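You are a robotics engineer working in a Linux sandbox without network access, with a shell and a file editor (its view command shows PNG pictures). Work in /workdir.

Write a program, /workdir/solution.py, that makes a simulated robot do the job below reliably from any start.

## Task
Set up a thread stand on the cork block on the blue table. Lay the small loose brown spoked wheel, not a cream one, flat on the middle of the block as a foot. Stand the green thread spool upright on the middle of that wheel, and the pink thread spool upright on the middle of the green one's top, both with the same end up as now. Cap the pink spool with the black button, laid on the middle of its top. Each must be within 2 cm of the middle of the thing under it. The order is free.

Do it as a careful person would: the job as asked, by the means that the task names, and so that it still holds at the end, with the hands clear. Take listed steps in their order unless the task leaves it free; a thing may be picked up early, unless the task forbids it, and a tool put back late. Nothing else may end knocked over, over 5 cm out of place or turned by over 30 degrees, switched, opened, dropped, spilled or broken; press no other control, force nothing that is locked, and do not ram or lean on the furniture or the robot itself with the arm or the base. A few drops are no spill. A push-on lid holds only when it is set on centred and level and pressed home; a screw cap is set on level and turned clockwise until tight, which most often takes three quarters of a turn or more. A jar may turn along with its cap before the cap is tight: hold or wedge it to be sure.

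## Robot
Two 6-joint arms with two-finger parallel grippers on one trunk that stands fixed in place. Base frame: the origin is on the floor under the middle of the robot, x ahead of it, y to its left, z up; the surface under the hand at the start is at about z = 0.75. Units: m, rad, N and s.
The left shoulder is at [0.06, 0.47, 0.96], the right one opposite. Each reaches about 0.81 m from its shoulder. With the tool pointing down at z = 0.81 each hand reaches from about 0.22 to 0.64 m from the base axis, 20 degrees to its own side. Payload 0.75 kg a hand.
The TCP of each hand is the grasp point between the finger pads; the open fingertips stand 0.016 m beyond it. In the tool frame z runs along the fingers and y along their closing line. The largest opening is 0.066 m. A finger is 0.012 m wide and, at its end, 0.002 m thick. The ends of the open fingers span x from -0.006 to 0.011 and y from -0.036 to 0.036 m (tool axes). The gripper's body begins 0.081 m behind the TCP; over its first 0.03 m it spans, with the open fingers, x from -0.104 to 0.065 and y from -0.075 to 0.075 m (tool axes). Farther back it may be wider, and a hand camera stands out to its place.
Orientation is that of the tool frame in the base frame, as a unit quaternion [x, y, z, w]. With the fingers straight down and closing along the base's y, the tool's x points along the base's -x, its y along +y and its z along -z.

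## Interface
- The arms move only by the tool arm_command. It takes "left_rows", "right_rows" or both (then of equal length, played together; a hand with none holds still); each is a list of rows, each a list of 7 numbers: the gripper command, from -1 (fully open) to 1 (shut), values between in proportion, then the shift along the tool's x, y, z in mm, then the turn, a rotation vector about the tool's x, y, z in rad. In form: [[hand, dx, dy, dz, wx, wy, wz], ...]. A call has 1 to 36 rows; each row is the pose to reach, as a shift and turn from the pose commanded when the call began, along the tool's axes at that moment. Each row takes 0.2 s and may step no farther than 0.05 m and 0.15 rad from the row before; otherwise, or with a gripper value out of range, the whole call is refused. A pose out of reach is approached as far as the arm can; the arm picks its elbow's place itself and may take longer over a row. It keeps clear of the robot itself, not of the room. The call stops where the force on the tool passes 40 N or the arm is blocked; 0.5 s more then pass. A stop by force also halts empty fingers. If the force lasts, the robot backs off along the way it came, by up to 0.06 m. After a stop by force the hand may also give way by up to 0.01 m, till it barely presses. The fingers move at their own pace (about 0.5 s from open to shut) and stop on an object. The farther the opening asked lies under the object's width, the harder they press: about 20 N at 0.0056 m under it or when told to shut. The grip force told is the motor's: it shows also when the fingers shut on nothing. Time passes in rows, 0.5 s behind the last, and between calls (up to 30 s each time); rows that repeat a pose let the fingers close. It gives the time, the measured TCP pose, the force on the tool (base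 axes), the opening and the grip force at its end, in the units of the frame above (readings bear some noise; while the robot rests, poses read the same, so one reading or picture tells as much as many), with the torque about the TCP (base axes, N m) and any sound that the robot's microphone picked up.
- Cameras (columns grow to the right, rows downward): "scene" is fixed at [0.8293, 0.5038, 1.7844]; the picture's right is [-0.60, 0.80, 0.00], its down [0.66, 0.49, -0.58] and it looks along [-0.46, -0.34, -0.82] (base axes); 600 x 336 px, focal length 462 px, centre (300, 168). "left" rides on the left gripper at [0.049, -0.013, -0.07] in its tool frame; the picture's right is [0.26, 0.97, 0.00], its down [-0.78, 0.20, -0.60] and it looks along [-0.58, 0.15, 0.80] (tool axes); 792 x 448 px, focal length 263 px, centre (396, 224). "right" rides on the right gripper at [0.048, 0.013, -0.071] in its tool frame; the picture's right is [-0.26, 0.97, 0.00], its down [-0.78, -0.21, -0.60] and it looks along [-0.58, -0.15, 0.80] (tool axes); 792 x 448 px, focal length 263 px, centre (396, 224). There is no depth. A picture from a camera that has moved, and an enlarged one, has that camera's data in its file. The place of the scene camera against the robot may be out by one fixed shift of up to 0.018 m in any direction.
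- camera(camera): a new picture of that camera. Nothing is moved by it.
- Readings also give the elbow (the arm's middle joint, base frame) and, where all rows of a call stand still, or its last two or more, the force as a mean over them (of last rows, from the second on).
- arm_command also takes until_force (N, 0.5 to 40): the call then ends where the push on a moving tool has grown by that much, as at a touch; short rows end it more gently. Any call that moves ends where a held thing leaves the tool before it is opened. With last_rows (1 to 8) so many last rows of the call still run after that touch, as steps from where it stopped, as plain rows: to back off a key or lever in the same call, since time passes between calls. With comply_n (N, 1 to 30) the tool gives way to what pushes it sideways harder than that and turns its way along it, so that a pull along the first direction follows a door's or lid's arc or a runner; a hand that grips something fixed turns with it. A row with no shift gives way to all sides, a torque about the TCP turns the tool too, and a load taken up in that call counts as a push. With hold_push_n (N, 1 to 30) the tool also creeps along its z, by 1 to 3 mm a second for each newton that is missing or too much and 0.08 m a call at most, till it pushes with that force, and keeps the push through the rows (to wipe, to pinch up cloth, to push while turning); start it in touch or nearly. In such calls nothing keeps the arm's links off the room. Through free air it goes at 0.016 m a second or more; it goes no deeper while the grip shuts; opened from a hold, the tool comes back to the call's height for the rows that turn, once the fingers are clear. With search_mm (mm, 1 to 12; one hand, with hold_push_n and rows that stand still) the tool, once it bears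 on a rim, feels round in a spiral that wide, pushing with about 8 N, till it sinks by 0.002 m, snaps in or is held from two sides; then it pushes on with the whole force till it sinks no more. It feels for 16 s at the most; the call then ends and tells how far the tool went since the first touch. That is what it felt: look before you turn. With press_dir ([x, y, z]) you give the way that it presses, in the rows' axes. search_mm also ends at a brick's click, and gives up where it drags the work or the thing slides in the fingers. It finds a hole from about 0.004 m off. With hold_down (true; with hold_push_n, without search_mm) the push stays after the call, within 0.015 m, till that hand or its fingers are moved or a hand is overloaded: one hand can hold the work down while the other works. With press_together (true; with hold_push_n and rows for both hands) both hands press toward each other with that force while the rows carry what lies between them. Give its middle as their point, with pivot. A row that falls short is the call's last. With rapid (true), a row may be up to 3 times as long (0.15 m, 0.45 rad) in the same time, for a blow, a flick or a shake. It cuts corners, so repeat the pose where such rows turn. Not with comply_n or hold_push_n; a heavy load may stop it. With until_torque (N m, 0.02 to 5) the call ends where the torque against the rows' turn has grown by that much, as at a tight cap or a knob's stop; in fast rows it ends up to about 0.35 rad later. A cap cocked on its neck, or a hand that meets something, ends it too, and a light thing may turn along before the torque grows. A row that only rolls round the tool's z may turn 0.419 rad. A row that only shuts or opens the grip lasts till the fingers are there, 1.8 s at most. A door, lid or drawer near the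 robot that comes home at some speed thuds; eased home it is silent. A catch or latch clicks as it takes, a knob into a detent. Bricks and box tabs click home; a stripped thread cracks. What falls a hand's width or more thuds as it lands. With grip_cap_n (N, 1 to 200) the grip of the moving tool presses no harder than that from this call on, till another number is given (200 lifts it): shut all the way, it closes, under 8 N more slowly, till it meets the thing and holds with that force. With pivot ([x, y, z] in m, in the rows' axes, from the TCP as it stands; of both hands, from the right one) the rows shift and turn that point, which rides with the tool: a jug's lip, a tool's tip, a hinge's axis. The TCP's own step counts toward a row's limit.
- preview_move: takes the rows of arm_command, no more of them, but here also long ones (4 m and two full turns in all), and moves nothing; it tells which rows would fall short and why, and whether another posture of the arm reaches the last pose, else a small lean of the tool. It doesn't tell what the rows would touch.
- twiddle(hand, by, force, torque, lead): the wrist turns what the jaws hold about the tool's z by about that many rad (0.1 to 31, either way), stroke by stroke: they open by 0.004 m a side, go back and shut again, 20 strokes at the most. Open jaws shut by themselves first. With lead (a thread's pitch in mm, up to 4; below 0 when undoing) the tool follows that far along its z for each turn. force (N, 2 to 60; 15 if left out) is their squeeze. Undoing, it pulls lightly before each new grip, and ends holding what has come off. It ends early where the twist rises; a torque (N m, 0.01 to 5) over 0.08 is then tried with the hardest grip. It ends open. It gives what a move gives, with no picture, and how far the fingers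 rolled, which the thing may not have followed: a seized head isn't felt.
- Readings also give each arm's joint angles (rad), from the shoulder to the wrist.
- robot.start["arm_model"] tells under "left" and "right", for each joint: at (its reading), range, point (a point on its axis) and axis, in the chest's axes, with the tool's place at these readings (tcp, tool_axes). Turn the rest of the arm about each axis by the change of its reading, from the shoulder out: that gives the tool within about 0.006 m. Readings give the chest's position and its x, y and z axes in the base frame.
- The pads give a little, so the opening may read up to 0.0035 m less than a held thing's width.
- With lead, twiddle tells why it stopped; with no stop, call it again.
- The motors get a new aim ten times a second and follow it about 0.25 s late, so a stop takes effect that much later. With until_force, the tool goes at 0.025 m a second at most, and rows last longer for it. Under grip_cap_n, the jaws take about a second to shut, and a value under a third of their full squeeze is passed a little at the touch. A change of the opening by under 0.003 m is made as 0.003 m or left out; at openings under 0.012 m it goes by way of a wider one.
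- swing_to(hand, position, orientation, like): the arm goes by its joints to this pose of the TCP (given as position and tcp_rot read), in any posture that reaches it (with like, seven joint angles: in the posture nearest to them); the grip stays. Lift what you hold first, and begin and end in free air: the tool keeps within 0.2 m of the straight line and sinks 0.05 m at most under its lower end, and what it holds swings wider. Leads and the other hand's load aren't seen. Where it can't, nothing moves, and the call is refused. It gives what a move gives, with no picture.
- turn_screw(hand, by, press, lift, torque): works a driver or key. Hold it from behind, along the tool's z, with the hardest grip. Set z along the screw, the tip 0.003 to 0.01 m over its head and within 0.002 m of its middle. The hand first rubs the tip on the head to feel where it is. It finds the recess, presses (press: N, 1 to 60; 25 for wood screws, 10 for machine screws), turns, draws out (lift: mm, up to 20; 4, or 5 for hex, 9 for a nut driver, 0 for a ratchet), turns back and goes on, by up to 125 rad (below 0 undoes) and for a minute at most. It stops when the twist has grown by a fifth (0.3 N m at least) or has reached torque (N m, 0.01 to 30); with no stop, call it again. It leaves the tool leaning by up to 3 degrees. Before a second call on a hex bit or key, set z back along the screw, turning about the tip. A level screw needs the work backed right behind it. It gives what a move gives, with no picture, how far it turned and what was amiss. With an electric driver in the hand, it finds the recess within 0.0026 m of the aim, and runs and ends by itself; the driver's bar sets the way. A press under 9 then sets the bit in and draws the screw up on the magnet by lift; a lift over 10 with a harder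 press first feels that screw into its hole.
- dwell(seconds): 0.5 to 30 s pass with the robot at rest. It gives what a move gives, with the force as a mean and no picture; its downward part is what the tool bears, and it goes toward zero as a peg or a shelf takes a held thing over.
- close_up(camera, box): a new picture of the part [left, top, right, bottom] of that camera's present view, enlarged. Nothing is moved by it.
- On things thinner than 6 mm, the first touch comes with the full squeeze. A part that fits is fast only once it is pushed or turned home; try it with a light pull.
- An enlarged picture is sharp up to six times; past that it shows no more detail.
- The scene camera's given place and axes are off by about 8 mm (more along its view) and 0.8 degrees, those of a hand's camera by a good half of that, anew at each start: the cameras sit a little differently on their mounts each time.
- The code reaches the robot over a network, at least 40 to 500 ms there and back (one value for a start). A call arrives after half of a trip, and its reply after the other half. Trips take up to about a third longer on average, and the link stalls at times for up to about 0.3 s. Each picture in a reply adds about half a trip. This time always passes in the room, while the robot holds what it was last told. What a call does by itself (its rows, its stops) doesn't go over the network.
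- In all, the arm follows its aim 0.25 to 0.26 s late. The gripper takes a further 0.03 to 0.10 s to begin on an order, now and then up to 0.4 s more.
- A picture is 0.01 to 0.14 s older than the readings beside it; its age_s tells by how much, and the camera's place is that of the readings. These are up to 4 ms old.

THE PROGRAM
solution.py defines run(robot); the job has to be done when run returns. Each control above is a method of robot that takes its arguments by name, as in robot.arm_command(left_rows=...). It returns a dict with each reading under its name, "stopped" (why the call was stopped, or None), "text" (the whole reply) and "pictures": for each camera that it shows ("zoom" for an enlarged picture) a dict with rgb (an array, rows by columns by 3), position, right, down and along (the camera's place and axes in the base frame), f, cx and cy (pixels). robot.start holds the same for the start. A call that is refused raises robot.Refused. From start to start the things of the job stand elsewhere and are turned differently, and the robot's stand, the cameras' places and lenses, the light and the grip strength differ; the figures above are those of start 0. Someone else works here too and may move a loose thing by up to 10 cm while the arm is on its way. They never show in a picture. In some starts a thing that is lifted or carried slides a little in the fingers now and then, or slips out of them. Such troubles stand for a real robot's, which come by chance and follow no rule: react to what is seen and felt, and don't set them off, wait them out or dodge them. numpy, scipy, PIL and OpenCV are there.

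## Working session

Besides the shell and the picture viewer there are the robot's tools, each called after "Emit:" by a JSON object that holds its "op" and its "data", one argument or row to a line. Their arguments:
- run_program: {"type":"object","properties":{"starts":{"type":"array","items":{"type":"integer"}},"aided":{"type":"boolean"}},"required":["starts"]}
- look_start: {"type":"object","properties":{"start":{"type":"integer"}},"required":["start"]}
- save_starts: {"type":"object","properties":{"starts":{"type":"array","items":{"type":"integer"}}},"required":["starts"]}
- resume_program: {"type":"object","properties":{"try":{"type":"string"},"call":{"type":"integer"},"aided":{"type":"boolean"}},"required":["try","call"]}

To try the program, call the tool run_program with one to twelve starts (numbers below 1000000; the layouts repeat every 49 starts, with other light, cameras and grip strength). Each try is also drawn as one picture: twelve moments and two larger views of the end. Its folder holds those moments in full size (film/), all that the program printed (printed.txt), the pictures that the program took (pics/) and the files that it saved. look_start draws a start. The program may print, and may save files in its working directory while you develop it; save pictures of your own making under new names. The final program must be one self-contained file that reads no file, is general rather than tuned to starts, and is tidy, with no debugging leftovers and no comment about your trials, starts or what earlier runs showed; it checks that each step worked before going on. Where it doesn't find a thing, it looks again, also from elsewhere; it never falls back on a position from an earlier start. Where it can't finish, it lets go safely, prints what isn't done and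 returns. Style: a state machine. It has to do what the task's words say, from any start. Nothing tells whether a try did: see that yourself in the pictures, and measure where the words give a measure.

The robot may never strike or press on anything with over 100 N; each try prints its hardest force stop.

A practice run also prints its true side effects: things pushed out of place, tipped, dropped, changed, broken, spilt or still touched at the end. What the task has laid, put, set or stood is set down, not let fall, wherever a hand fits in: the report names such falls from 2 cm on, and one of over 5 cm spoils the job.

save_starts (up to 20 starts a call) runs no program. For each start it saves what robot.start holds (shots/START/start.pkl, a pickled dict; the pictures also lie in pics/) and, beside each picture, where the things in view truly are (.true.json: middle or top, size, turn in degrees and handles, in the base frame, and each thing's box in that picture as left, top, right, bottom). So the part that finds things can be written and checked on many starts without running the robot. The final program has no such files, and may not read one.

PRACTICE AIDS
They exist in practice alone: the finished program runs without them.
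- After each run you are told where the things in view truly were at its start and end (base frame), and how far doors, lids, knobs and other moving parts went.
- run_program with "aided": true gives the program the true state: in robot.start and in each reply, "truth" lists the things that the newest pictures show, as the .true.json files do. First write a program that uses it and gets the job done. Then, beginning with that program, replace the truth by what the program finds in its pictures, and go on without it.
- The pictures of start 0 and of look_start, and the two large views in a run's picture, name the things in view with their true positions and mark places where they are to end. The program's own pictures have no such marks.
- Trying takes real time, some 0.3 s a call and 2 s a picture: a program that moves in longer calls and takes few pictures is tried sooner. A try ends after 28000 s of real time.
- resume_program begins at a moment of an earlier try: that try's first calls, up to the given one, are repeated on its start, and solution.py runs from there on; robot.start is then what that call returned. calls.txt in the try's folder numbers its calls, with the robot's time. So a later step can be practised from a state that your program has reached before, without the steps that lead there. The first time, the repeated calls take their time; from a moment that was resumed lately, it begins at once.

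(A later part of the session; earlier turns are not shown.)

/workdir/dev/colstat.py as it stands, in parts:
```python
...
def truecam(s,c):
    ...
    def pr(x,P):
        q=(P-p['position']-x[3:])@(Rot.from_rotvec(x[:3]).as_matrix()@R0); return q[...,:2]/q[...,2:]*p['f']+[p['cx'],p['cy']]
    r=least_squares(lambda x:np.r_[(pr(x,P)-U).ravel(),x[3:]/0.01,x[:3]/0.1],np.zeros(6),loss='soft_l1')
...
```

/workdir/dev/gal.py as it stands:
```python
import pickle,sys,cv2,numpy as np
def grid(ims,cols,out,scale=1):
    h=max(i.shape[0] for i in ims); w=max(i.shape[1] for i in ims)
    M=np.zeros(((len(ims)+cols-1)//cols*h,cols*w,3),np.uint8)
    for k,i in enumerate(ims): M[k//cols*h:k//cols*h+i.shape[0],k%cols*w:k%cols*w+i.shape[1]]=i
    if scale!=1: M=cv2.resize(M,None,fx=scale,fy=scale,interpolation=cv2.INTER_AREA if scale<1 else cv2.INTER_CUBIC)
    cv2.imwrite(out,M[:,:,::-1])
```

View /workdir/view/m1.png

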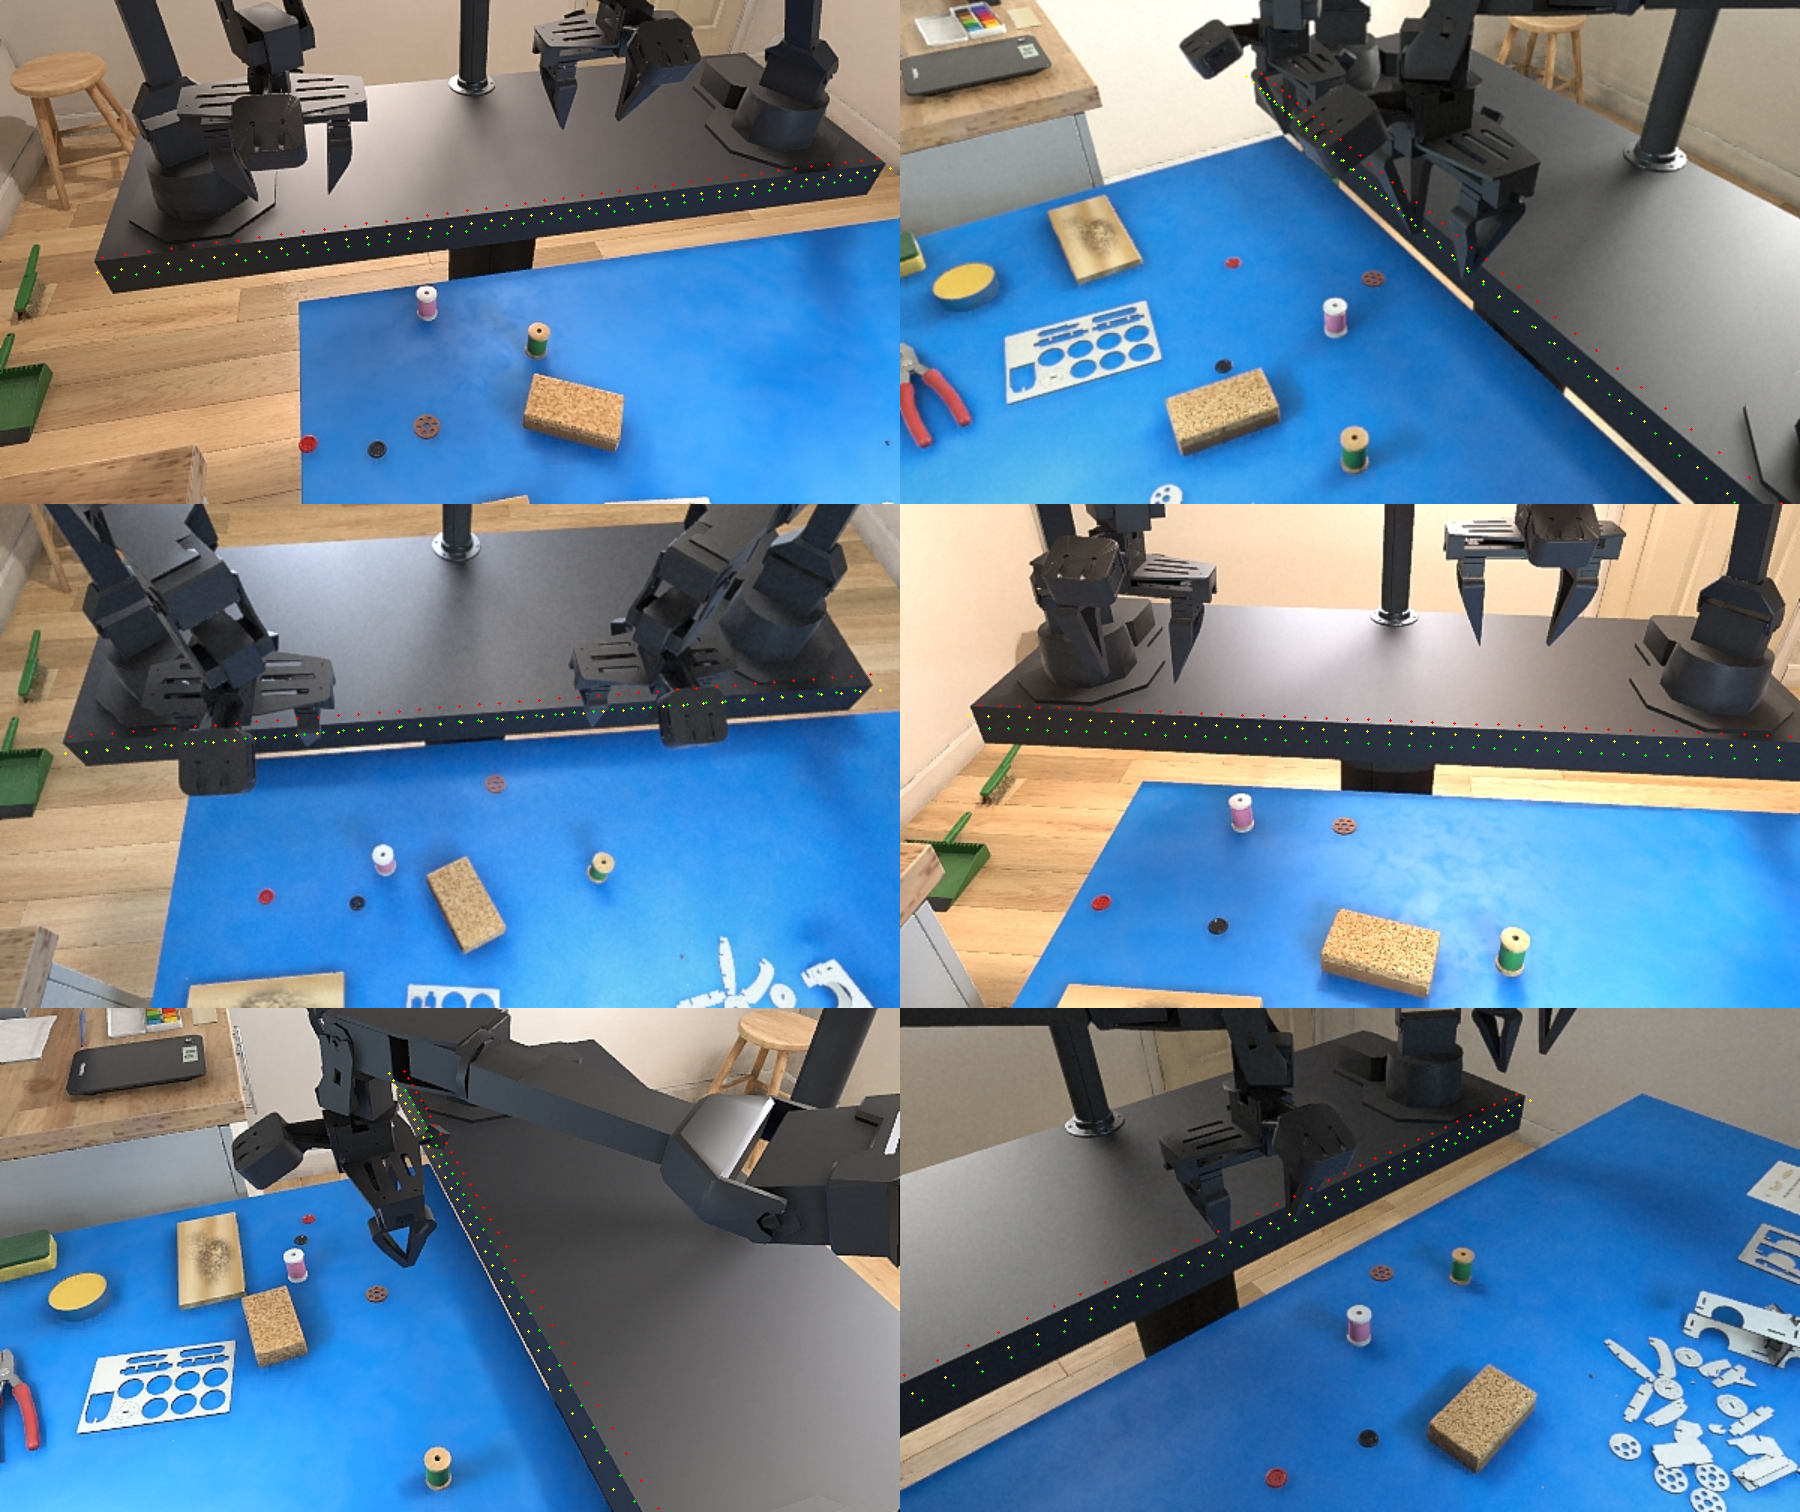

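```bash
cd /workdir; mkdir -p src; cat > src/a_head.py <<'E'
"""Build a thread stand on the cork block: wheel, green spool, pink spool, black button.

The scene camera gives a rough map. Every grip and every set-down is then steered by the
hand's own camera, which fits a solid model to the outline of the thing and relates it to
the fingertips seen in the same picture. Units are m and rad, in the base frame.
"""
from dataclasses import dataclass, field, replace
from enum import Enum, auto
from functools import cached_property

import cv2
import numpy as np
from scipy.spatial.transform import Rotation

MM = 0.001
UP = np.array([0.0, 0.0, 1.0])
TABLE_Z = 0.75


# ----------------------------------------------------------------------------- geometry

def turn(vector):
    return Rotation.from_rotvec(vector).as_matrix()


def turn_of(matrix):
    return Rotation.from_matrix(matrix).as_rotvec()


def unit(vector):
    return vector / np.maximum(np.linalg.norm(vector, axis=-1, keepdims=True), 1e-12)


def turn_onto(a, b):
    """The smallest rotation that takes the unit vector a to the unit vector b."""
    axis = np.cross(a, b)
    return turn(unit(axis) * np.arctan2(np.linalg.norm(axis), a @ b))


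def flat_distance(a, b):
    return float(np.linalg.norm(np.asarray(a)[:2] - np.asarray(b)[:2]))


def ring(radius, z, count=48, centre=(0.0, 0.0), span=(-np.pi, np.pi)):
    angles = span[0] + (np.arange(count) + 0.5) * (span[1] - span[0]) / count
    return np.column_stack([centre[0] + radius * np.cos(angles),
                            centre[1] + radius * np.sin(angles), np.full(count, z)])


@dataclass(frozen=True)
class Pose:
    p: np.ndarray
    R: np.ndarray = field(default_factory=lambda: np.eye(3))

    def __matmul__(self, other):
        return Pose(self.p + self.R @ other.p, self.R @ other.R)

    def inverse(self):
        return Pose(-self.R.T @ self.p, self.R.T)

    def apply(self, points):
        return self.p + np.asarray(points) @ self.R.T

    def shifted(self, shift):
        return Pose(self.p + shift, self.R)

    @property
    def tilt(self):
        return float(np.arccos(np.clip(self.R[2, 2], -1, 1)))

E
cat > src/b_models.py <<'E'

# ----------------------------------------------------------------------------- the things

@dataclass(frozen=True)
class Part:
    """A convex piece of a thing, whose outline is a border of its colour."""
    points: np.ndarray
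    colour: str
    hole: bool = False


@dataclass(frozen=True)
class Kind:
    """A solid model, with its origin in the middle of its underside.

    parts run from the top down. patches are (colour, wanted, points) with x toward the
    camera for round things; they say which colours to expect on and around the thing.
    """
    name: str
    radius: float
    height: float
    parts: tuple
    patches: tuple


def surround(radius, height, count=16):
    """Points just outside the outline of a cylinder that is seen from +x and above."""
    points = ring(radius, 0.0, count)
    points[:, 2] = height * np.clip(0.5 - 1.5 * points[:, 0] / radius, 0, 1)
    return points


def make_wheel():
    radius, height = 15.5 * MM, 3 * MM
    holes = [ring(3.7 * MM, height, 24)]
    holes += [ring(2.6 * MM, height, 24, centre) for centre in ring(9.8 * MM, 0, 6)[:, :2]]
    parts = [Part(ring(radius, height, 96), "brown")] + [Part(h, "brown", True) for h in holes]
    patches = [("brown", True, ring(13.8 * MM, height, 16)),
               ("brown", True, ring(5.5 * MM, height, 8)),
               ("brown", False, ring(1.5 * MM, height, 4)),
               ("brown", False, surround(19 * MM, height))]
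    return Kind("brown wheel", radius, height, tuple(parts), tuple(patches))


def make_spool(name, thread, flange):
    radius, height, rim, core = 14 * MM, 43 * MM, 3 * MM, 12.3 * MM

    def drum(r, low, high):
        return np.vstack([ring(r, low, 96), ring(r, high, 96)])

    parts = [Part(drum(radius, height - rim, height), flange),
             Part(ring(3.2 * MM, height, 24), flange, True),
             Part(drum(core, rim, height - rim), thread),
             Part(drum(radius, 0, rim), flange)]
    front = np.vstack([ring(core, z * MM, 7, span=(-1.2, 1.2)) for z in (7, 14, 21)])
    patches = [(flange, True, np.vstack([ring(r * MM, height, 10) for r in (7, 12)])),
               (thread, True, front),
               (thread, False, surround(19 * MM, height)),
               (flange, False, ring(18 * MM, height, 8, span=(1.6, 4.7)))]
    return Kind(name, radius, height, tuple(parts), tuple(patches))


def make_button():
    radius, height, bead = 10.9 * MM, 4 * MM, 1.9 * MM
    rim = np.vstack([ring(radius - bead + bead * np.cos(a), height / 2 + bead * np.sin(a), 64)
                     for a in np.linspace(-1.4, 1.4, 9)])
    patches = [("black", True, ring(9.3 * MM, 0.8 * height, 16)),
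               ("grey", True, ring(5 * MM, 0.6 * height, 8)),
               ("black", False, surround(14.5 * MM, height))]
    return Kind("black button", radius, height, (Part(rim, "black"),), tuple(patches))


BLOCK_HALF = np.array([55.0, 31.0]) * MM


def make_block():
    height, bead = 30 * MM, 3 * MM
    ball = np.vstack([ring(bead * np.cos(a), bead * np.sin(a), 12)
                      for a in np.linspace(-1.5, 1.5, 7)])
    corners = [np.array([i * (BLOCK_HALF[0] - bead), j * (BLOCK_HALF[1] - bead), z])
               for i in (-1, 1) for j in (-1, 1) for z in (bead, height - bead)]
    top = np.array([[x, y, height] for x in np.linspace(-49, 49, 7) * MM
                    for y in np.linspace(-25, 25, 4) * MM])
    x, y = BLOCK_HALF + 7 * MM
    border = [[u, s * y] for u in np.linspace(-x, x, 6) for s in (-1, 1)]
    border += [[s * x, v] for v in np.linspace(-y, y, 5)[1:-1] for s in (-1, 1)]
    around = np.array([[u, v, z] for u, v in border for z in (0, height)])
    patches = [("tan", True, top), ("speckled", True, top), ("tan", False, around)]
    parts = (Part(np.vstack([c + ball for c in corners]), "tan"),)
    return Kind("cork block", float(np.linalg.norm(BLOCK_HALF)), height, parts, tuple(patches))


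BLOCK = make_block()
WHEEL = make_wheel()
GREEN = make_spool("green spool", "green", "tan")
PINK = make_spool("pink spool", "pink", "white")
BUTTON = make_button()
STAND = (BLOCK, WHEEL, GREEN, PINK, BUTTON)

TIP_Z = 16 * MM
TIP_X = 3.8 * MM
TIP_HALF_WIDTH = 5 * MM
FULL_OPENING = 66 * MM


def finger_section(side, opening, rise):
    """Corners of a finger, rise behind its end, in the tool frame.

    In order: outer and inner corner on the camera's side, inner and outer one on the far side.
    """
    inner = opening / 2 + 0.093 * rise
    outer = opening / 2 + 1.55 * MM + 0.46 * rise
    near = TIP_X + TIP_HALF_WIDTH + 0.19 * rise
    far = TIP_X - TIP_HALF_WIDTH - 0.35 * rise
    corners = [(near, outer), (near, inner), (far, inner), (far, outer)]
    return np.array([[x, side * y, TIP_Z - rise] for x, y in corners])

E
sed -i 's/^@dataclass(frozen=True)$/@dataclass(frozen=True, eq=False)/' src/a_head.py src/b_models.py
cat > src/c_vision.py <<'E'

# ----------------------------------------------------------------------------- vision

def above(value, limit, softness):
    return 0.5 + 0.5 * np.tanh((value - limit) / (2 * softness))


def likeness(rgb, colour):
    """How well each pixel matches a named colour, from 0 to 1."""
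    r, g, b = np.moveaxis(np.asarray(rgb, np.float32) + 8, -1, 0)
    red, blue, light = np.log(r / g), np.log(b / g), (r + g + b) / 3
    if colour == "blue":
        return above(blue - red, 0.5, 0.08) * above(blue, 0.1, 0.04) * above(-red, 0.2, 0.05)
    if colour == "green":
        return above(-red, 0.3, 0.06) * above(-blue, -0.03, 0.04)
    if colour == "pink":
        return above(red, 0.18, 0.04) * above(-red, -0.9, 0.06) * above(blue, 0.0, 0.04)
    if colour == "tan":
        return above(red - blue, 0.2, 0.05) * above(-red, -0.7, 0.06) * above(-blue, 0.02, 0.03)
    if colour == "brown":
        return (above(red, 0.3, 0.03) * above(-red, -0.8, 0.06) * above(-blue, 0.0, 0.06)
                * above(r, 55, 8))
    grey = (above(-np.abs(red + 0.05), -0.25, 0.04) * above(-np.abs(blue - 0.08), -0.27, 0.04))
    if colour == "white":
        return grey * above(light, 70, 8) * above(-red, -0.15, 0.03)
    if colour == "black":
        return grey * above(-light, -115, 10)
    return grey


class View:
    """A picture and the pose of its camera. blind marks pixels that the hand covers."""

    def __init__(self, picture, pose):
        self.rgb = np.asarray(picture["rgb"])
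        self.f = picture["f"]
        self.centre = np.array([picture["cx"], picture["cy"]])
        self.size = np.array(self.rgb.shape[1::-1])
        self.pose = pose
        self.blind = np.zeros(self.rgb.shape[:2], np.uint8)
        self.maps = {}

    @cached_property
    def smooth(self):
        return cv2.GaussianBlur(self.rgb.astype(np.float32), (0, 0), 0.7)

    def project(self, points):
        local = (np.asarray(points) - self.pose.p) @ self.pose.R
        return local[..., :2] / np.maximum(local[..., 2:], 1e-3) * self.f + self.centre

    def scale(self, point):
        """Pixels per metre at a point."""
        return self.f / max((point - self.pose.p) @ self.pose.R[:, 2], 0.02)

    def cover(self, points, margin=0.0):
        hull = cv2.convexHull(np.clip(self.project(points), -9000, 9000).astype(np.int32))
        cv2.fillConvexPoly(self.blind, hull, 1)
        cv2.polylines(self.blind, [hull], True, 1, max(1, int(2 * margin)))

    def lookup(self, image, pixels):
        """Values of an image at pixels, and whether these are in sight."""
        index = np.clip(pixels, 0, self.size - 1).astype(int)
        inside = np.all((pixels >= 0) & (pixels < self.size), axis=-1)
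        at = index[..., 1], index[..., 0]
        return image[at], inside & (self.blind[at] == 0)

    def sees(self, pixels):
        return self.lookup(self.blind, pixels)[1]

    def colour_map(self, colour, scale):
        """Likeness of every pixel; scale (pixels per metre) sets the grain of 'speckled'."""
        if colour not in self.maps:
            if colour == "speckled":
                grain = max(0.6, 0.4 * MM * scale)
                light = np.log(self.smooth[..., 0] + 8)
                detail = (cv2.GaussianBlur(light, (0, 0), grain)
                          - cv2.GaussianBlur(light, (0, 0), 3 * grain))
                rough = cv2.GaussianBlur(np.minimum(np.abs(detail), 0.04), (0, 0), 4 * grain)
                self.maps[colour] = above(rough, 0.009, 0.002)
            else:
                self.maps[colour] = likeness(self.smooth, colour)
        return self.maps[colour]


def camera_pose(picture):
    axes = np.column_stack([picture["right"], picture["down"], picture["along"]])
    return Pose(np.array(picture["position"], float), Rotation.from_matrix(axes).as_matrix())


def match(view, kind, places, yaws):
    """How well the colours agree with the thing standing at each of these places."""
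    cos, sin = np.cos(yaws)[:, None], np.sin(yaws)[:, None]
    scale = view.scale(places.mean(axis=0))
    score = np.ones(len(places))
    for colour, wanted, points in kind.patches:
        x, y, z = points.T
        offsets = np.stack([cos * x - sin * y, sin * x + cos * y, z + 0 * cos], axis=-1)
        values, seen = view.lookup(view.colour_map(colour, scale),
                                   view.project(places[:, None] + offsets))
        values = values if wanted else 1 - values
        share = np.where(seen, values, 0.4 if wanted else 0.7).mean(axis=1)
        score *= share if wanted else 0.25 + 0.75 * share
        score *= (not wanted) | (seen.mean(axis=1) > 0.25)
    return score


def search(view, kind, middle, reach, count=3):
    """The likeliest (score, pose) pairs of a thing on the level of middle, within reach of it."""
    step = (7 if kind is BLOCK else 2.5) * MM
    axes = [np.arange(-r, r + step / 2, step) for r in np.broadcast_to(reach, 2)]
    places = middle + np.stack(np.meshgrid(*axes, [0.0]), axis=-1).reshape(-1, 3)
    colour = kind.patches[0][0]
    near_colour = cv2.dilate(view.colour_map(colour, 1.0), np.ones((3, 3)))
    probes = view.project(places[:, None] + kind.patches[0][2][::3])
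    values, seen = view.lookup(near_colour, probes)
    places = places[(values * seen).mean(axis=1) > 0.25]
    if not len(places):
        return []
    if kind is BLOCK:
        turns = np.arange(0, np.pi, np.pi / 18)
        yaws, places = np.tile(turns, len(places)), np.repeat(places, len(turns), axis=0)
    else:
        yaws = np.arctan2(*(view.pose.p - places)[:, 1::-1].T)
    scores = np.concatenate([match(view, kind, places[i:i + 4000], yaws[i:i + 4000])
                             for i in range(0, len(places), 4000)])
    found = []
    while len(found) < count and scores.max() > 0.12:
        best = scores.argmax()
        found.append((float(scores[best]), Pose(places[best], turn(yaws[best] * UP))))
        scores[np.linalg.norm(places - places[best], axis=1) < 0.7 * kind.radius] = 0
    return found


def outline(view, kind, pose, spacing):
    """Visible outline of a thing: its own-frame points, normals in the picture, part numbers."""
    points, normals, owners = [], [], []
    hidden = np.zeros_like(view.blind)
    for number, part in enumerate(kind.parts):
        pixels = np.clip(view.project(pose.apply(part.points)), -9000, 9000)
        order = cv2.convexHull(pixels.astype(np.float32), returnPoints=False)[:, 0]
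        order = np.append(order, order[0])
        sides = np.diff(pixels[order], axis=0)
        along = np.append(0, np.cumsum(np.linalg.norm(sides, axis=1)))
        stops = np.arange(spacing / 2, along[-1], spacing)
        side = np.searchsorted(along, stops) - 1
        normal = unit(sides[side] @ [[0, -1], [1, 0]])
        own = np.column_stack([np.interp(stops, along, c) for c in part.points[order].T])
        covered, seen = view.lookup(hidden, view.project(pose.apply(own)))
        keep = seen & (part.hole | (covered == 0))
        points.append(own[keep])
        normals.append(-normal[keep] if part.hole else normal[keep])
        owners.append(np.full(keep.sum(), number))
        if not part.hole:
            polygon = pixels[order].astype(np.int32)
            cv2.fillConvexPoly(hidden, polygon, 1)
            cv2.polylines(hidden, [polygon], True, 1, max(3, int(spacing)))
    return np.vstack(points), np.vstack(normals), np.concatenate(owners)


def profiles(view, pixels, normals, reach):
    """Colours along the normals, at every half pixel."""
    steps = np.arange(-np.ceil(reach), np.ceil(reach) + 0.25, 0.5)
    at = (pixels[:, None] + steps[:, None] * normals[:, None] - 0.5).astype(np.float32)
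    return steps, cv2.remap(view.smooth, at[..., 0], at[..., 1], cv2.INTER_LINEAR,
                            borderMode=cv2.BORDER_REPLICATE)


def peaks(steps, strength, weight):
    """Where each profile's weighted strength peaks, refined between samples, and the index."""
    rows = np.arange(len(strength))
    summit = np.zeros(strength.shape, bool)
    summit[:, 1:-1] = ((strength[:, 1:-1] >= strength[:, :-2])
                       & (strength[:, 1:-1] >= strength[:, 2:]))
    best = np.clip((strength * weight * summit).argmax(axis=1), 1, strength.shape[1] - 2)
    a, b, c = (strength[rows, best + k] for k in (-1, 0, 1))
    offset = np.clip(0.5 * (a - c) / np.minimum(a - 2 * b + c, -1e-6), -1, 1)
    return steps[best] + 0.5 * offset, (rows, best)


def colour_borders(view, pixels, normals, colours, reach, depth):
    """Offsets along the normals at which each colour ends, and how clearly it does."""
    steps, rgb = profiles(view, pixels, normals, reach + depth)
    like = np.zeros(rgb.shape[:2], np.float32)
    for colour in set(colours):
        like[colours == colour] = likeness(rgb[colours == colour], colour)
    k = int(2 * depth)
    inner, outer = like[:, :-2 * k], like[:, 2 * k:]
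    strength = np.linalg.norm(rgb[:, k + 2:2 - k] - rgb[:, k - 2:-k - 2], axis=-1)
    steps = steps[k:-k]
    weight = (0.05 + inner) * (1.2 - outer) * np.exp(-0.5 * (steps / reach) ** 2)
    offsets, at = peaks(steps, strength, weight)
    return offsets, np.clip(strength[at] / 20, 0, 1) * inner[at] * (1 - 0.8 * outer[at])


def align(view, pose, prior, slack, points, normals, targets, weights, tolerance):
    """Move a pose so that its points meet the edges; slack is how far it may leave the prior."""
    for _ in range(5):
        arms = points @ pose.R.T
        local = (pose.p + arms - view.pose.p) @ view.pose.R
        errors = np.sum((view.project(pose.p + arms) - targets) * normals, axis=1)
        inward = -np.sum(normals * local[:, :2], axis=1) / local[:, 2]
        pull = np.column_stack([normals, inward]) * (view.f / local[:, 2:]) @ view.pose.R.T
        jacobian = np.hstack([pull, np.cross(arms, pull)])
        trust = weights / (1 + (errors / tolerance) ** 2) ** 2 / (3 * tolerance) ** 2
        drift = np.append(pose.p - prior.p, turn_of(pose.R @ prior.R.T))
        information = jacobian.T @ (trust[:, None] * jacobian) + np.diag(1 / slack ** 2)
        step = np.linalg.solve(information, -jacobian.T @ (trust * errors) - drift / slack ** 2)
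        pose = Pose(pose.p + step[:3], turn(step[3:]) @ pose.R)
    return pose, np.abs(errors) < 1.5 * tolerance, np.sqrt(np.diag(np.linalg.inv(information)))


def spoke_angle(view, pose):
    """The turn about its axis that brings the wheel model's holes onto the seen ones."""
    points = ring(9.8 * MM, WHEEL.height, 72)
    light, seen = view.lookup(view.smooth[..., 0], view.project(pose.apply(points)))
    light = (light - np.median(light)) * seen
    return np.angle(np.sum(light * np.exp(6j * np.arctan2(points[:, 1], points[:, 0])))) / 6


@dataclass(frozen=True, eq=False)
class Fit:
    pose: Pose
    quality: float
    spread: np.ndarray


def fit(view, kind, guess, height_slack=15 * MM, tilt_slack=0.06, reach=4 * MM):
    """Fit a thing's outline to the picture. quality is the share of it that was found."""
    slack = np.array([0.05, 0.05, height_slack, tilt_slack, tilt_slack, 0.3])
    scale = view.scale(guess.p + guess.R[:, 2] * kind.height)
    colours = np.array([part.colour for part in kind.parts])
    finest = max(1.5, (0.7 if kind is BLOCK else 0.3) * MM * scale)
    pose, quality, spread = guess, 0.0, slack
    for stage, window in enumerate(np.geomspace(max(reach * scale, finest), finest, 7)):
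        if kind is WHEEL and stage == 2:
            spin = turn(spoke_angle(view, pose) * pose.R[:, 2])
            pose, guess = Pose(pose.p, spin @ pose.R), Pose(guess.p, spin @ guess.R)
        points, normals, owners = outline(view, kind, pose, max(1.5, 0.04 * kind.radius * scale))
        if len(points) < 20:
            return Fit(pose, 0.0, slack)
        pixels = view.project(pose.apply(points))
        offsets, clear = colour_borders(view, pixels, normals, colours[owners], window + 0.5,
                                        max(2.0, 0.5 * MM * scale))
        if kind is WHEEL and stage < 2:
            clear[owners > 1] = 0
        targets = pixels + offsets[:, None] * normals
        pose, close, spread = align(view, pose, guess, slack, points, normals, targets, clear,
                                    0.45 * window)
        quality = float(np.mean(close & (clear > 0.15)))
    return Fit(pose, quality, spread)


def fit_fingertips(view, opening):
    """The tool's pose in the frame of the view, from the outline of the two fingertips."""
    points, normals = [], []
    for side in (-1, 1):
        end = finger_section(side, opening, 0)
        chain = [finger_section(side, opening, 18 * MM)[0], *end[:3],
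                 finger_section(side, opening, 22 * MM)[2]]
        for a, b, count in zip(chain, chain[1:], (16, 2, 12, 16)):
            points.append(a + np.linspace(0.15, 0.85, count)[:, None] * (b - a))
            direction = unit(view.project(b) - view.project(a))
            normals.append(np.tile(side * direction @ [[0, 1], [-1, 0]], (count, 1)))
    points, normals = np.vstack(points), np.vstack(normals)
    scale = view.scale(TIP_Z * UP)
    light = cv2.GaussianBlur(view.smooth[..., 2], (0, 0), 0.5 * MM * scale)
    across, along = np.arange(-13, 13.1, 0.6) * MM, np.arange(-12, 12.1, 2) * MM
    best, pose = -1.0, None
    for depth in along:
        shifts = np.stack(np.meshgrid(across, across, [depth]), -1).reshape(-1, 3) @ view.pose.R.T
        pixels, gap = view.project(points + shifts[:, None]), 0.7 * MM * scale * normals
        contrast = view.lookup(light, pixels + gap)[0] - view.lookup(light, pixels - gap)[0]
        scores = np.tanh(contrast / 40).mean(axis=1)
        if scores.max() > best:
            best, pose = scores.max(), Pose(shifts[scores.argmax()])
    slack = np.array([0.03, 0.03, 0.03, 0.006, 0.006, 0.006])
    for window in np.array([1.5, 1.0, 0.6, 0.4, 0.3]) * MM * scale:
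        pixels = view.project(pose.apply(points))
        steps, rgb = profiles(view, pixels, normals, window + 2)
        strength = rgb[:, 4:, 2] - rgb[:, :-4, 2]
        offsets, at = peaks(steps[2:-2], strength, 1.0)
        clear = np.clip(strength[at] / 20, 0, 1) * view.sees(pixels)
        pose, close, spread = align(view, pose, Pose(np.zeros(3)), slack, points, normals,
                                    pixels + offsets[:, None] * normals, clear, 0.3 * window)
    return Fit(pose, float(np.mean(close & (clear > 0.3))), spread)

E
cat > dev/lib.py <<'E'
import glob,pickle,json,sys,time
for _f in sorted(glob.glob('/workdir/src/*.py')): exec(compile(open(_f).read(),_f,'exec'))
sys.path.insert(0,'/workdir/dev')
from gal import grid
np.set_printoptions(precision=2,suppress=True,linewidth=190)
def draw(view,kind,pose,im=None,col=(255,255,0)):
    im=view.rgb.copy() if im is None else im
    pts,n,o=outline(view,kind,pose,5)
    for u in view.project(pose.apply(pts)): cv2.circle(im,(int(u[0]*16-8),int(u[1]*16-8)),12,col,-1,cv2.LINE_AA,4)
    return im
def crop(im,uv,r=150):
    im=cv2.copyMakeBorder(im,r,r,r,r,0); u,v=np.clip(uv,0,[im.shape[1]-2*r,im.shape[0]-2*r]).astype(int); return im[v:v+2*r,u:u+2*r].copy()
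def truth(r):
    T=r['truth'] if 'truth' in r else r['things']; g=lambda n:[t for t in T if t['name']==n]
    L=g('sanding block')[:1]+g('spare wheel')[:1]+g('thread spool')[:2]+g('button')[:1]
    return {k:Pose(np.r_[t['centre'][:2],t['foot_top_z'][0]],turn(np.radians(t['yaw'])*UP)) for k,t in zip(STAND,L)}
E
cat > dev/t1.py <<'E'
from lib import *
ims=[]
order=[WHEEL,GREEN,PINK,BUTTON,BLOCK]
for s in (1,3,12,21):
    log=pickle.load(open(f'/workdir/runs/006_start{s}/log.pkl','rb')); T=truth(log[0][2])
    for n,kw,r in log:
        if n=='camera' and kw['tag'][0]=='look':
            p=r['pictures'][kw['tag'][2]]; v=View(p,camera_pose(p)); k=order[kw['tag'][1]]
            t=time.time(); c=search(v,k,T[k].p,0.12); t=time.time()-t
        if n=='close_up' and kw['tag'][0]=='look':
            if not c: print(s,k.name,'none'); continue
            f0=fit(v,k,c[0][1],reach=(8 if k is BLOCK else 4)*MM)
            p=r['pictures']['zoom']; z=View(p,camera_pose(p)); t2=time.time(); f=fit(z,k,f0.pose,reach=2*MM) if k is not BLOCK else f0;t2=time.time()-t2
            print(s,k.name,[round(a[0],2) for a in c],'q %.2f %.2f'%(f0.quality,f.quality),'err',(f0.pose.p-T[k].p)*1000,(f.pose.p-T[k].p)*1000,'tilt',np.degrees(f0.pose.R[:2,2]),np.degrees(f.pose.R[:2,2]),'sd',f.spread[2]*1000//0.01/100,np.degrees(f.spread[3:5]),'%.2f %.2f'%(t,t2))
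            if k is BLOCK: z=v
            if kw['tag'][3]==0.055: ims.append(crop(draw(z,k,f.pose),z.project(f.pose.p+UP*k.height/2),160))
grid(ims,5,'/workdir/view/m0.png',1.15)
E
cd dev; python3 t1.py
```

```text
1 brown wheel [0.94, 0.24, 0.15] q 1.00 0.95 err [-2.43 -5.33  5.45] [-1.83 -5.74  4.23] tilt [-1.18  0.11] [-2.32  0.56] sd 0.67 [0.82 0.84] 0.20 0.05
1 brown wheel [0.86, 0.18, 0.13] q 1.00 0.77 err [-2.97 -5.1   4.81] [-2.5  -5.52  3.79] tilt [-1.29  0.02] [-2.33  0.52] sd 0.51 [0.78 0.78] 0.05 0.05
1 green spool [0.57, 0.13] q 0.84 0.73 err [ 0.75 -0.28  4.98] [ 1.31 -0.39  4.71] tilt [-2.44 -0.9 ] [-3.02 -0.65] sd 0.47 [0.42 0.2 ] 0.06 0.04
1 green spool [0.66, 0.15] q 0.84 0.72 err [-0.3  -1.2   4.02] [-0.13 -1.21  3.92] tilt [-2.86 -0.67] [-2.92 -0.59] sd 0.3 [0.37 0.18] 0.03 0.04
1 pink spool [0.87, 0.22, 0.2] q 0.80 0.68 err [-1.69 -8.1   4.3 ] [-1.72 -7.5   5.8 ] tilt [-1.7   1.29] [-2.73  2.13] sd 0.44 [0.42 0.34] 0.04 0.04
1 pink spool [0.88, 0.24, 0.19] q 0.78 0.66 err [-3.3  -6.62  5.43] [-3.   -6.81  4.92] tilt [-2.65  2.07] [-2.62  1.98] sd 0.29 [0.36 0.32] 0.04 0.04
1 black button [0.67, 0.64, 0.59] q 0.32 0.13 err [ 85.64 -42.18   0.14] [ 84.38 -42.61   0.96] tilt [ 0.01 -0.02] [ 0.08 -0.07] sd 5.99 [3.1  3.11] 0.04 0.03
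1 black button [0.87, 0.67, 0.49] q 1.00 0.71 err [ 5.28  4.92 -4.18] [ 10.49  10.22 -12.49] tilt [ 0.32 -0.28] [ 2.27 -1.14] sd 1.74 [1.71 1.66] 0.03 0.03
1 cork block [0.78, 0.37, 0.36] q 0.93 0.93 err [-1.39 -4.24  5.16] [-1.39 -4.24  5.16] tilt [-0.46  0.17] [-0.46  0.17] sd 0.68 [1.61 1.92] 0.13 0.00
1 cork block [0.71, 0.34, 0.34] q 0.77 0.77 err [-3.85 -4.43  5.22] [-3.85 -4.43  5.22] tilt [-1.41  0.12] [-1.41  0.12] sd 0.58 [1.51 1.45] 0.08 0.00
3 brown wheel [0.86, 0.14] q 1.00 0.93 err [2.63 4.26 0.7 ] [ 3.38  4.68 -0.73] tilt [-0.94 -0.72] [-1.94 -1.78] sd 0.73 [0.88 0.9 ] 0.05 0.06
3 brown wheel [0.76, 0.17] q 1.00 0.72 err [2.03 3.73 0.02] [ 2.58  3.9  -1.  ] tilt [-0.9 -1. ] [-1.77 -1.77] sd 0.54 [0.79 0.81] 0.03 0.07
3 green spool [0.5, 0.17, 0.13] q 0.82 0.70 err [2.5  9.96 1.05] [ 3.02 10.76  1.28] tilt [-1.8  -2.68] [-2.56 -4.34] sd 0.65 [0.44 0.64] 0.06 0.05
3 green spool [0.66, 0.16, 0.15] q 0.72 0.65 err [1.49 8.47 0.7 ] [ 2.02  9.39 -0.02] tilt [-2.29 -3.45] [-2.56 -4.29] sd 0.45 [0.44 0.64] 0.05 0.07
3 pink spool [0.84, 0.14, 0.13] q 0.99 0.68 err [ 2.8  10.05 -1.33] [1.81 9.29 0.59] tilt [-1.6  -2.56] [-1.61 -3.04] sd 0.48 [0.29 0.45] 0.07 0.07
3 pink spool [0.76, 0.16, 0.16] q 0.93 0.69 err [ 1.12  8.49 -0.79] [ 0.8   7.93 -0.04] tilt [-1.49 -2.96] [-1.66 -2.94] sd 0.3 [0.28 0.39] 0.05 0.07
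3 black button [0.88, 0.6, 0.6] q 1.00 0.56 err [ 4.97  3.17 -3.8 ] [ 6.66  3.95 -6.42] tilt [-0.29  0.34] [1.39 0.93] sd 1.9 [2.71 2.08] 0.05 0.03
3 black button [0.86, 0.71, 0.56] q 1.00 0.62 err [ 3.52  2.77 -3.94] [ 5.17  3.36 -6.29] tilt [-0.69  0.1 ] [1.72 0.45] sd 1.51 [2.61 1.89] 0.06 0.04
3 cork block [0.78, 0.44, 0.44] q 0.93 0.93 err [0.91 5.53 6.54] [0.91 5.53 6.54] tilt [-0.42 -1.34] [-0.42 -1.34] sd 0.68 [0.86 0.99] 0.16 0.00
3 cork block [0.77, 0.48, 0.46] q 0.95 0.95 err [0.45 5.17 5.24] [0.45 5.17 5.24] tilt [-0.45 -1.41] [-0.45 -1.41] sd 0.44 [0.69 0.85] 0.16 0.00
12 brown wheel [0.51] q 1.00 0.94 err [ 3.87 -5.01 -7.56] [ 4.39 -5.57 -8.69] tilt [ 0.15 -0.08] [-0.63  0.04] sd 0.8 [0.89 0.91] 0.02 0.05
12 brown wheel [0.49, 0.12] q 1.00 0.73 err [ 3.51 -5.5  -7.68] [ 3.82 -5.79 -8.83] tilt [ 0.05 -0.18] [-0.72  0.04] sd 0.61 [0.82 0.82] 0.02 0.05
12 green spool [0.4] q 0.96 0.67 err [ 7.06 -4.86 -8.65] [ 7.11 -5.1  -7.92] tilt [-1.47  0.57] [-2.6   1.52] sd 0.67 [0.48 0.36] 0.04 0.04
12 green spool [0.44, 0.13] q 0.84 0.66 err [  6.42  -5.33 -10.3 ] [ 6.36 -5.67 -8.72] tilt [-1.    0.05] [-2.74  1.58] sd 0.43 [0.42 0.31] 0.04 0.04
12 pink spool [0.79, 0.18, 0.13] q 0.82 0.72 err [-3.32 14.67  4.21] [-3.27 14.24  5.81] tilt [ 0.46 -2.34] [-0.29 -3.38] sd 0.5 [0.24 0.51] 0.04 0.04
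12 pink spool [0.79, 0.21, 0.12] q 0.84 0.69 err [-2.9  12.54  4.62] [-2.99 12.14  5.31] tilt [ 0.06 -2.6 ] [-0.34 -3.33] sd 0.31 [0.22 0.48] 0.05 0.06
12 black button [0.64, 0.61, 0.58] q 0.33 0.24 err [61.96 48.56  2.79] [57.54 48.29  9.6 ] tilt [0.01 0.11] [0.12 0.42] sd 3.39 [2.97 3.08] 0.05 0.03
12 black button [0.68, 0.62, 0.56] q 0.34 0.23 err [64.45 36.66 -0.72] [66.61 36.68 -4.12] tilt [-0.08 -0.06] [-0.23 -0.16] sd 3.89 [2.99 3.16] 0.04 0.03
12 cork block [0.84, 0.43, 0.42] q 0.76 0.76 err [ 3.82 -3.93 -6.85] [ 3.82 -3.93 -6.85] tilt [-0.06  0.05] [-0.06  0.05] sd 0.98 [2.15 1.86] 0.11 0.00
12 cork block [0.69, 0.47, 0.41] q 0.77 0.77 err [ 3.29 -4.72 -7.39] [ 3.29 -4.72 -7.39] tilt [-0.24  0.18] [-0.24  0.18] sd 0.68 [1.56 1.49] 0.10 0.00
21 brown wheel [0.77, 0.14] q 1.00 0.93 err [ 3.65 15.34  0.47] [ 4.18 16.1  -1.07] tilt [-1.66 -0.7 ] [-3.69 -1.76] sd 0.75 [0.87 0.88] 0.02 0.05
21 brown wheel [0.56, 0.27] q 1.00 0.75 err [ 1.99 14.5  -0.88] [ 2.54 15.13 -2.37] tilt [-2.   -0.66] [-3.84 -1.59] sd 0.56 [0.8 0.8] 0.02 0.06
21 green spool [0.92, 0.15] q 0.93 0.68 err [-4.88  7.72  7.31] [-4.56  7.61  7.83] tilt [0.59 0.01] [-0.3  1. ] sd 0.48 [0.22 0.29] 0.03 0.04
21 green spool [0.89, 0.2, 0.16] q 0.83 0.67 err [-5.15  6.51  7.89] [-5.39  6.18  7.98] tilt [-0.21  0.7 ] [-0.04  1.22] sd 0.37 [0.23 0.29] 0.03 0.04
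21 pink spool none
21 pink spool none
21 black button [0.7, 0.68, 0.65] q 0.30 0.18 err [ 52.53 -74.25  -0.47] [ 52.95 -74.61  -1.44] tilt [-0.04 -0.03] [ 0.   -0.15] sd 5.82 [3.09 3.17] 0.03 0.03
21 black button [0.77, 0.67, 0.58] q 1.00 0.55 err [ 7.59  4.56 -3.05] [ 9.6   5.22 -5.87] tilt [-0.99  0.54] [0.62 1.07] sd 1.46 [2.6  1.81] 0.04 0.03
21 cork block [0.8, 0.52, 0.42] q 0.86 0.86 err [ 7.38 10.5   2.49] [ 7.38 10.5   2.49] tilt [-2.   -0.62] [-2.   -0.62] sd 0.98 [2.08 1.53] 0.11 0.00
21 cork block [0.8, 0.51, 0.39] q 0.92 0.92 err [ 4.22 10.8   0.88] [ 4.22 10.8   0.88] tilt [-2.43 -0.31] [-2.43 -0.31] sd 0.64 [1.73 1.19] 0.14 0.00
```

View /workdir/view/m0.png

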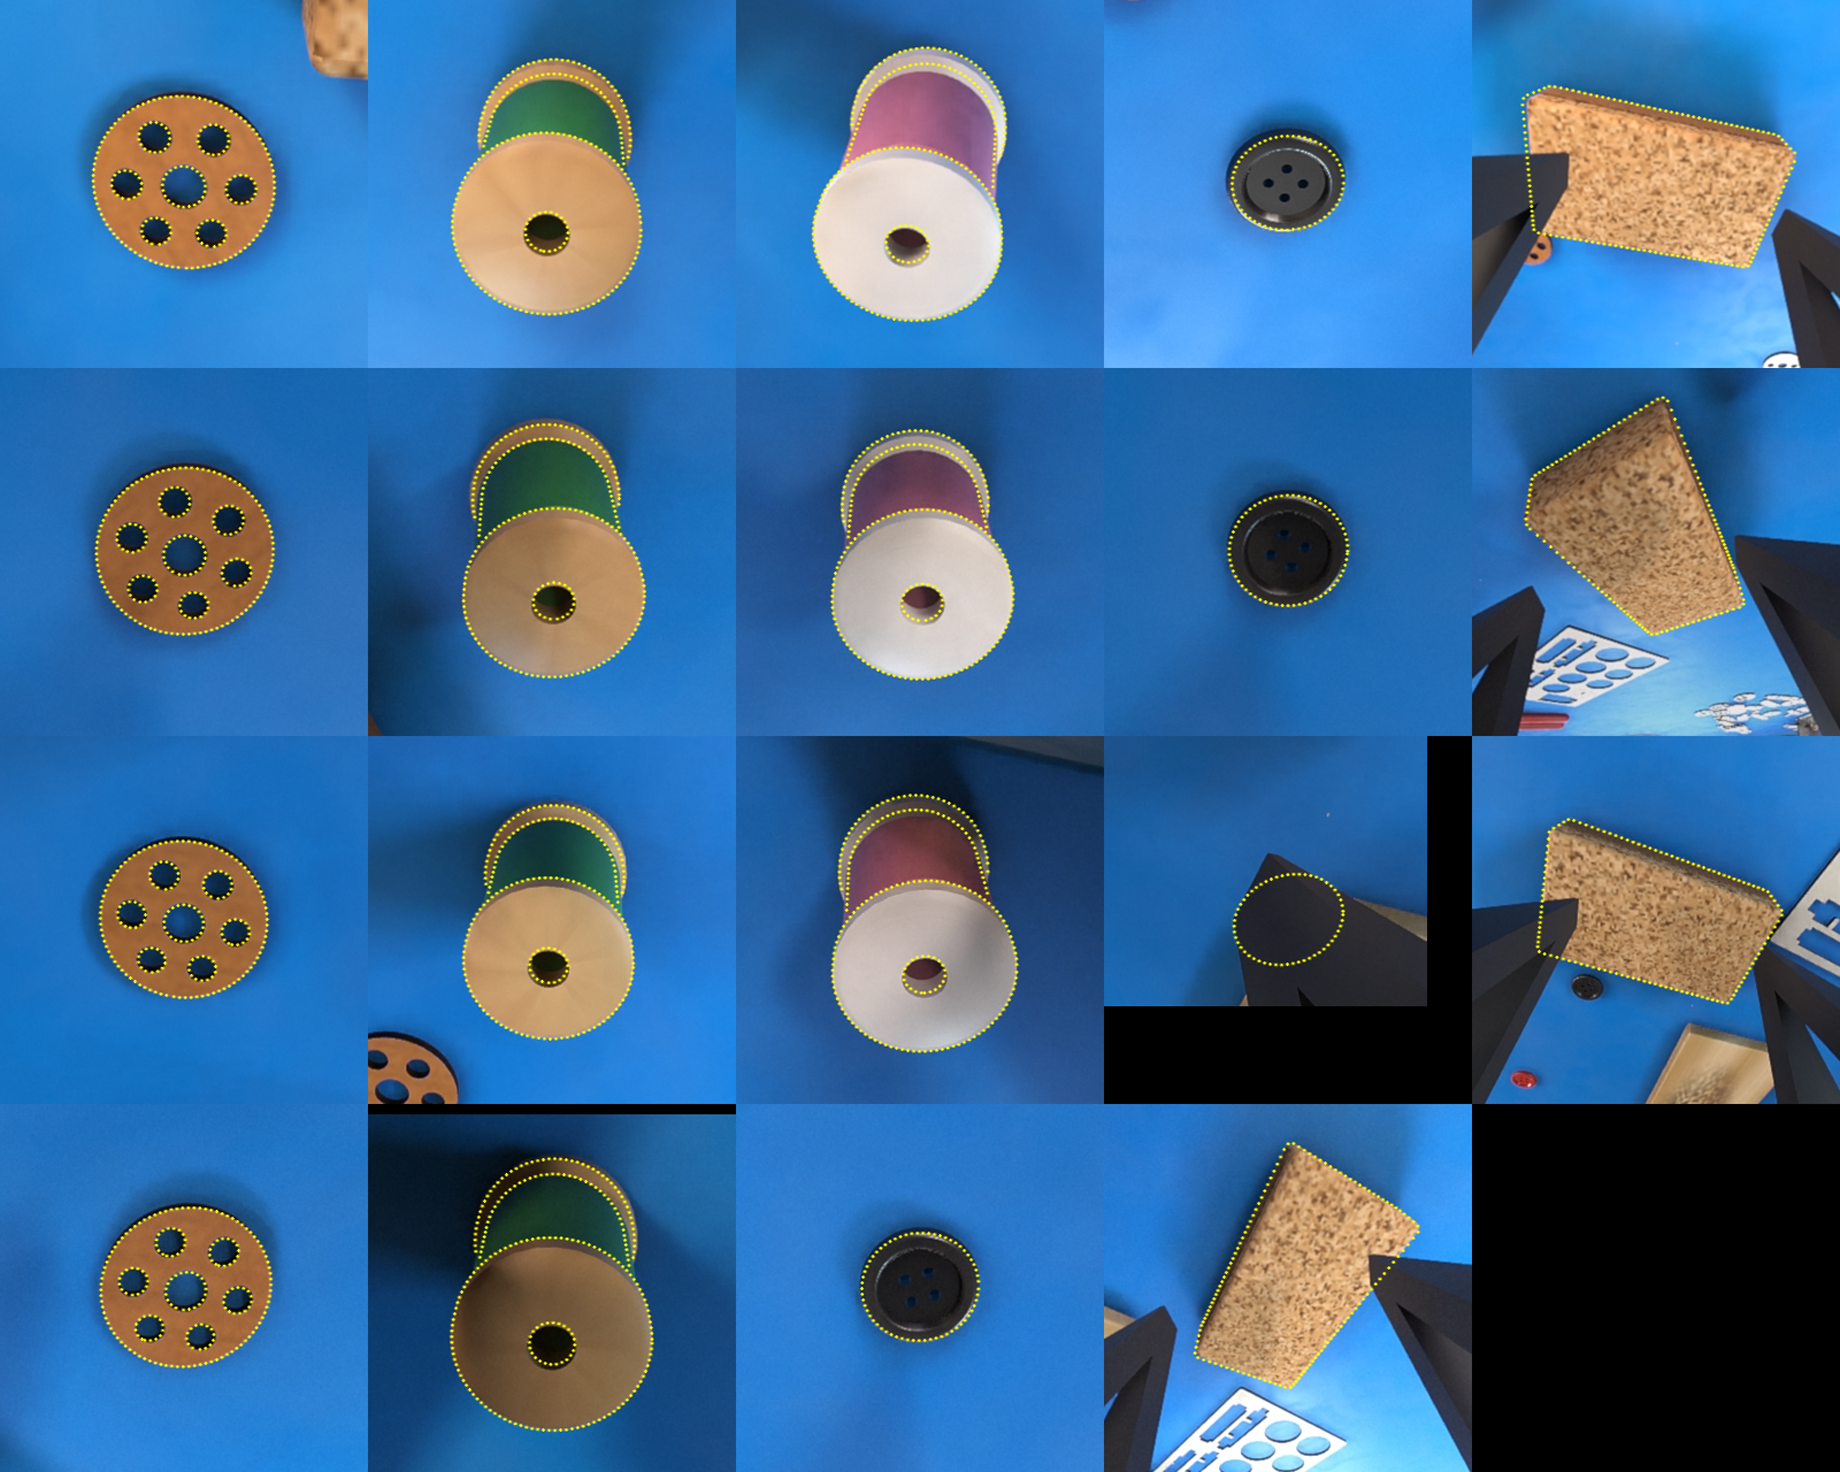

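```bash
cd /workdir/dev; python3 - <<'E'
from lib import *
ims=[]
log=pickle.load(open('/workdir/runs/006_start1/log.pkl','rb'))
Z=[r['pictures']['zoom']['rgb'] for n,kw,r in log if n=='close_up' and kw['tag']=='scene']
log=pickle.load(open('/workdir/runs/006_start21/log.pkl','rb'))
Z2=[r['pictures']['zoom']['rgb'] for n,kw,r in log if n=='close_up' and kw['tag']=='scene']
f=lambda a:cv2.resize(a,None,fx=3,fy=3,interpolation=cv2.INTER_CUBIC)
grid([f(Z[1][30:230,215:375]),f(Z[2][25:225,235:395]),f(Z2[2][75:275,190:350]),f(Z[3][25:225,250:410])],4,'/workdir/view/m0.png')
E
```

```text
(no output)
```

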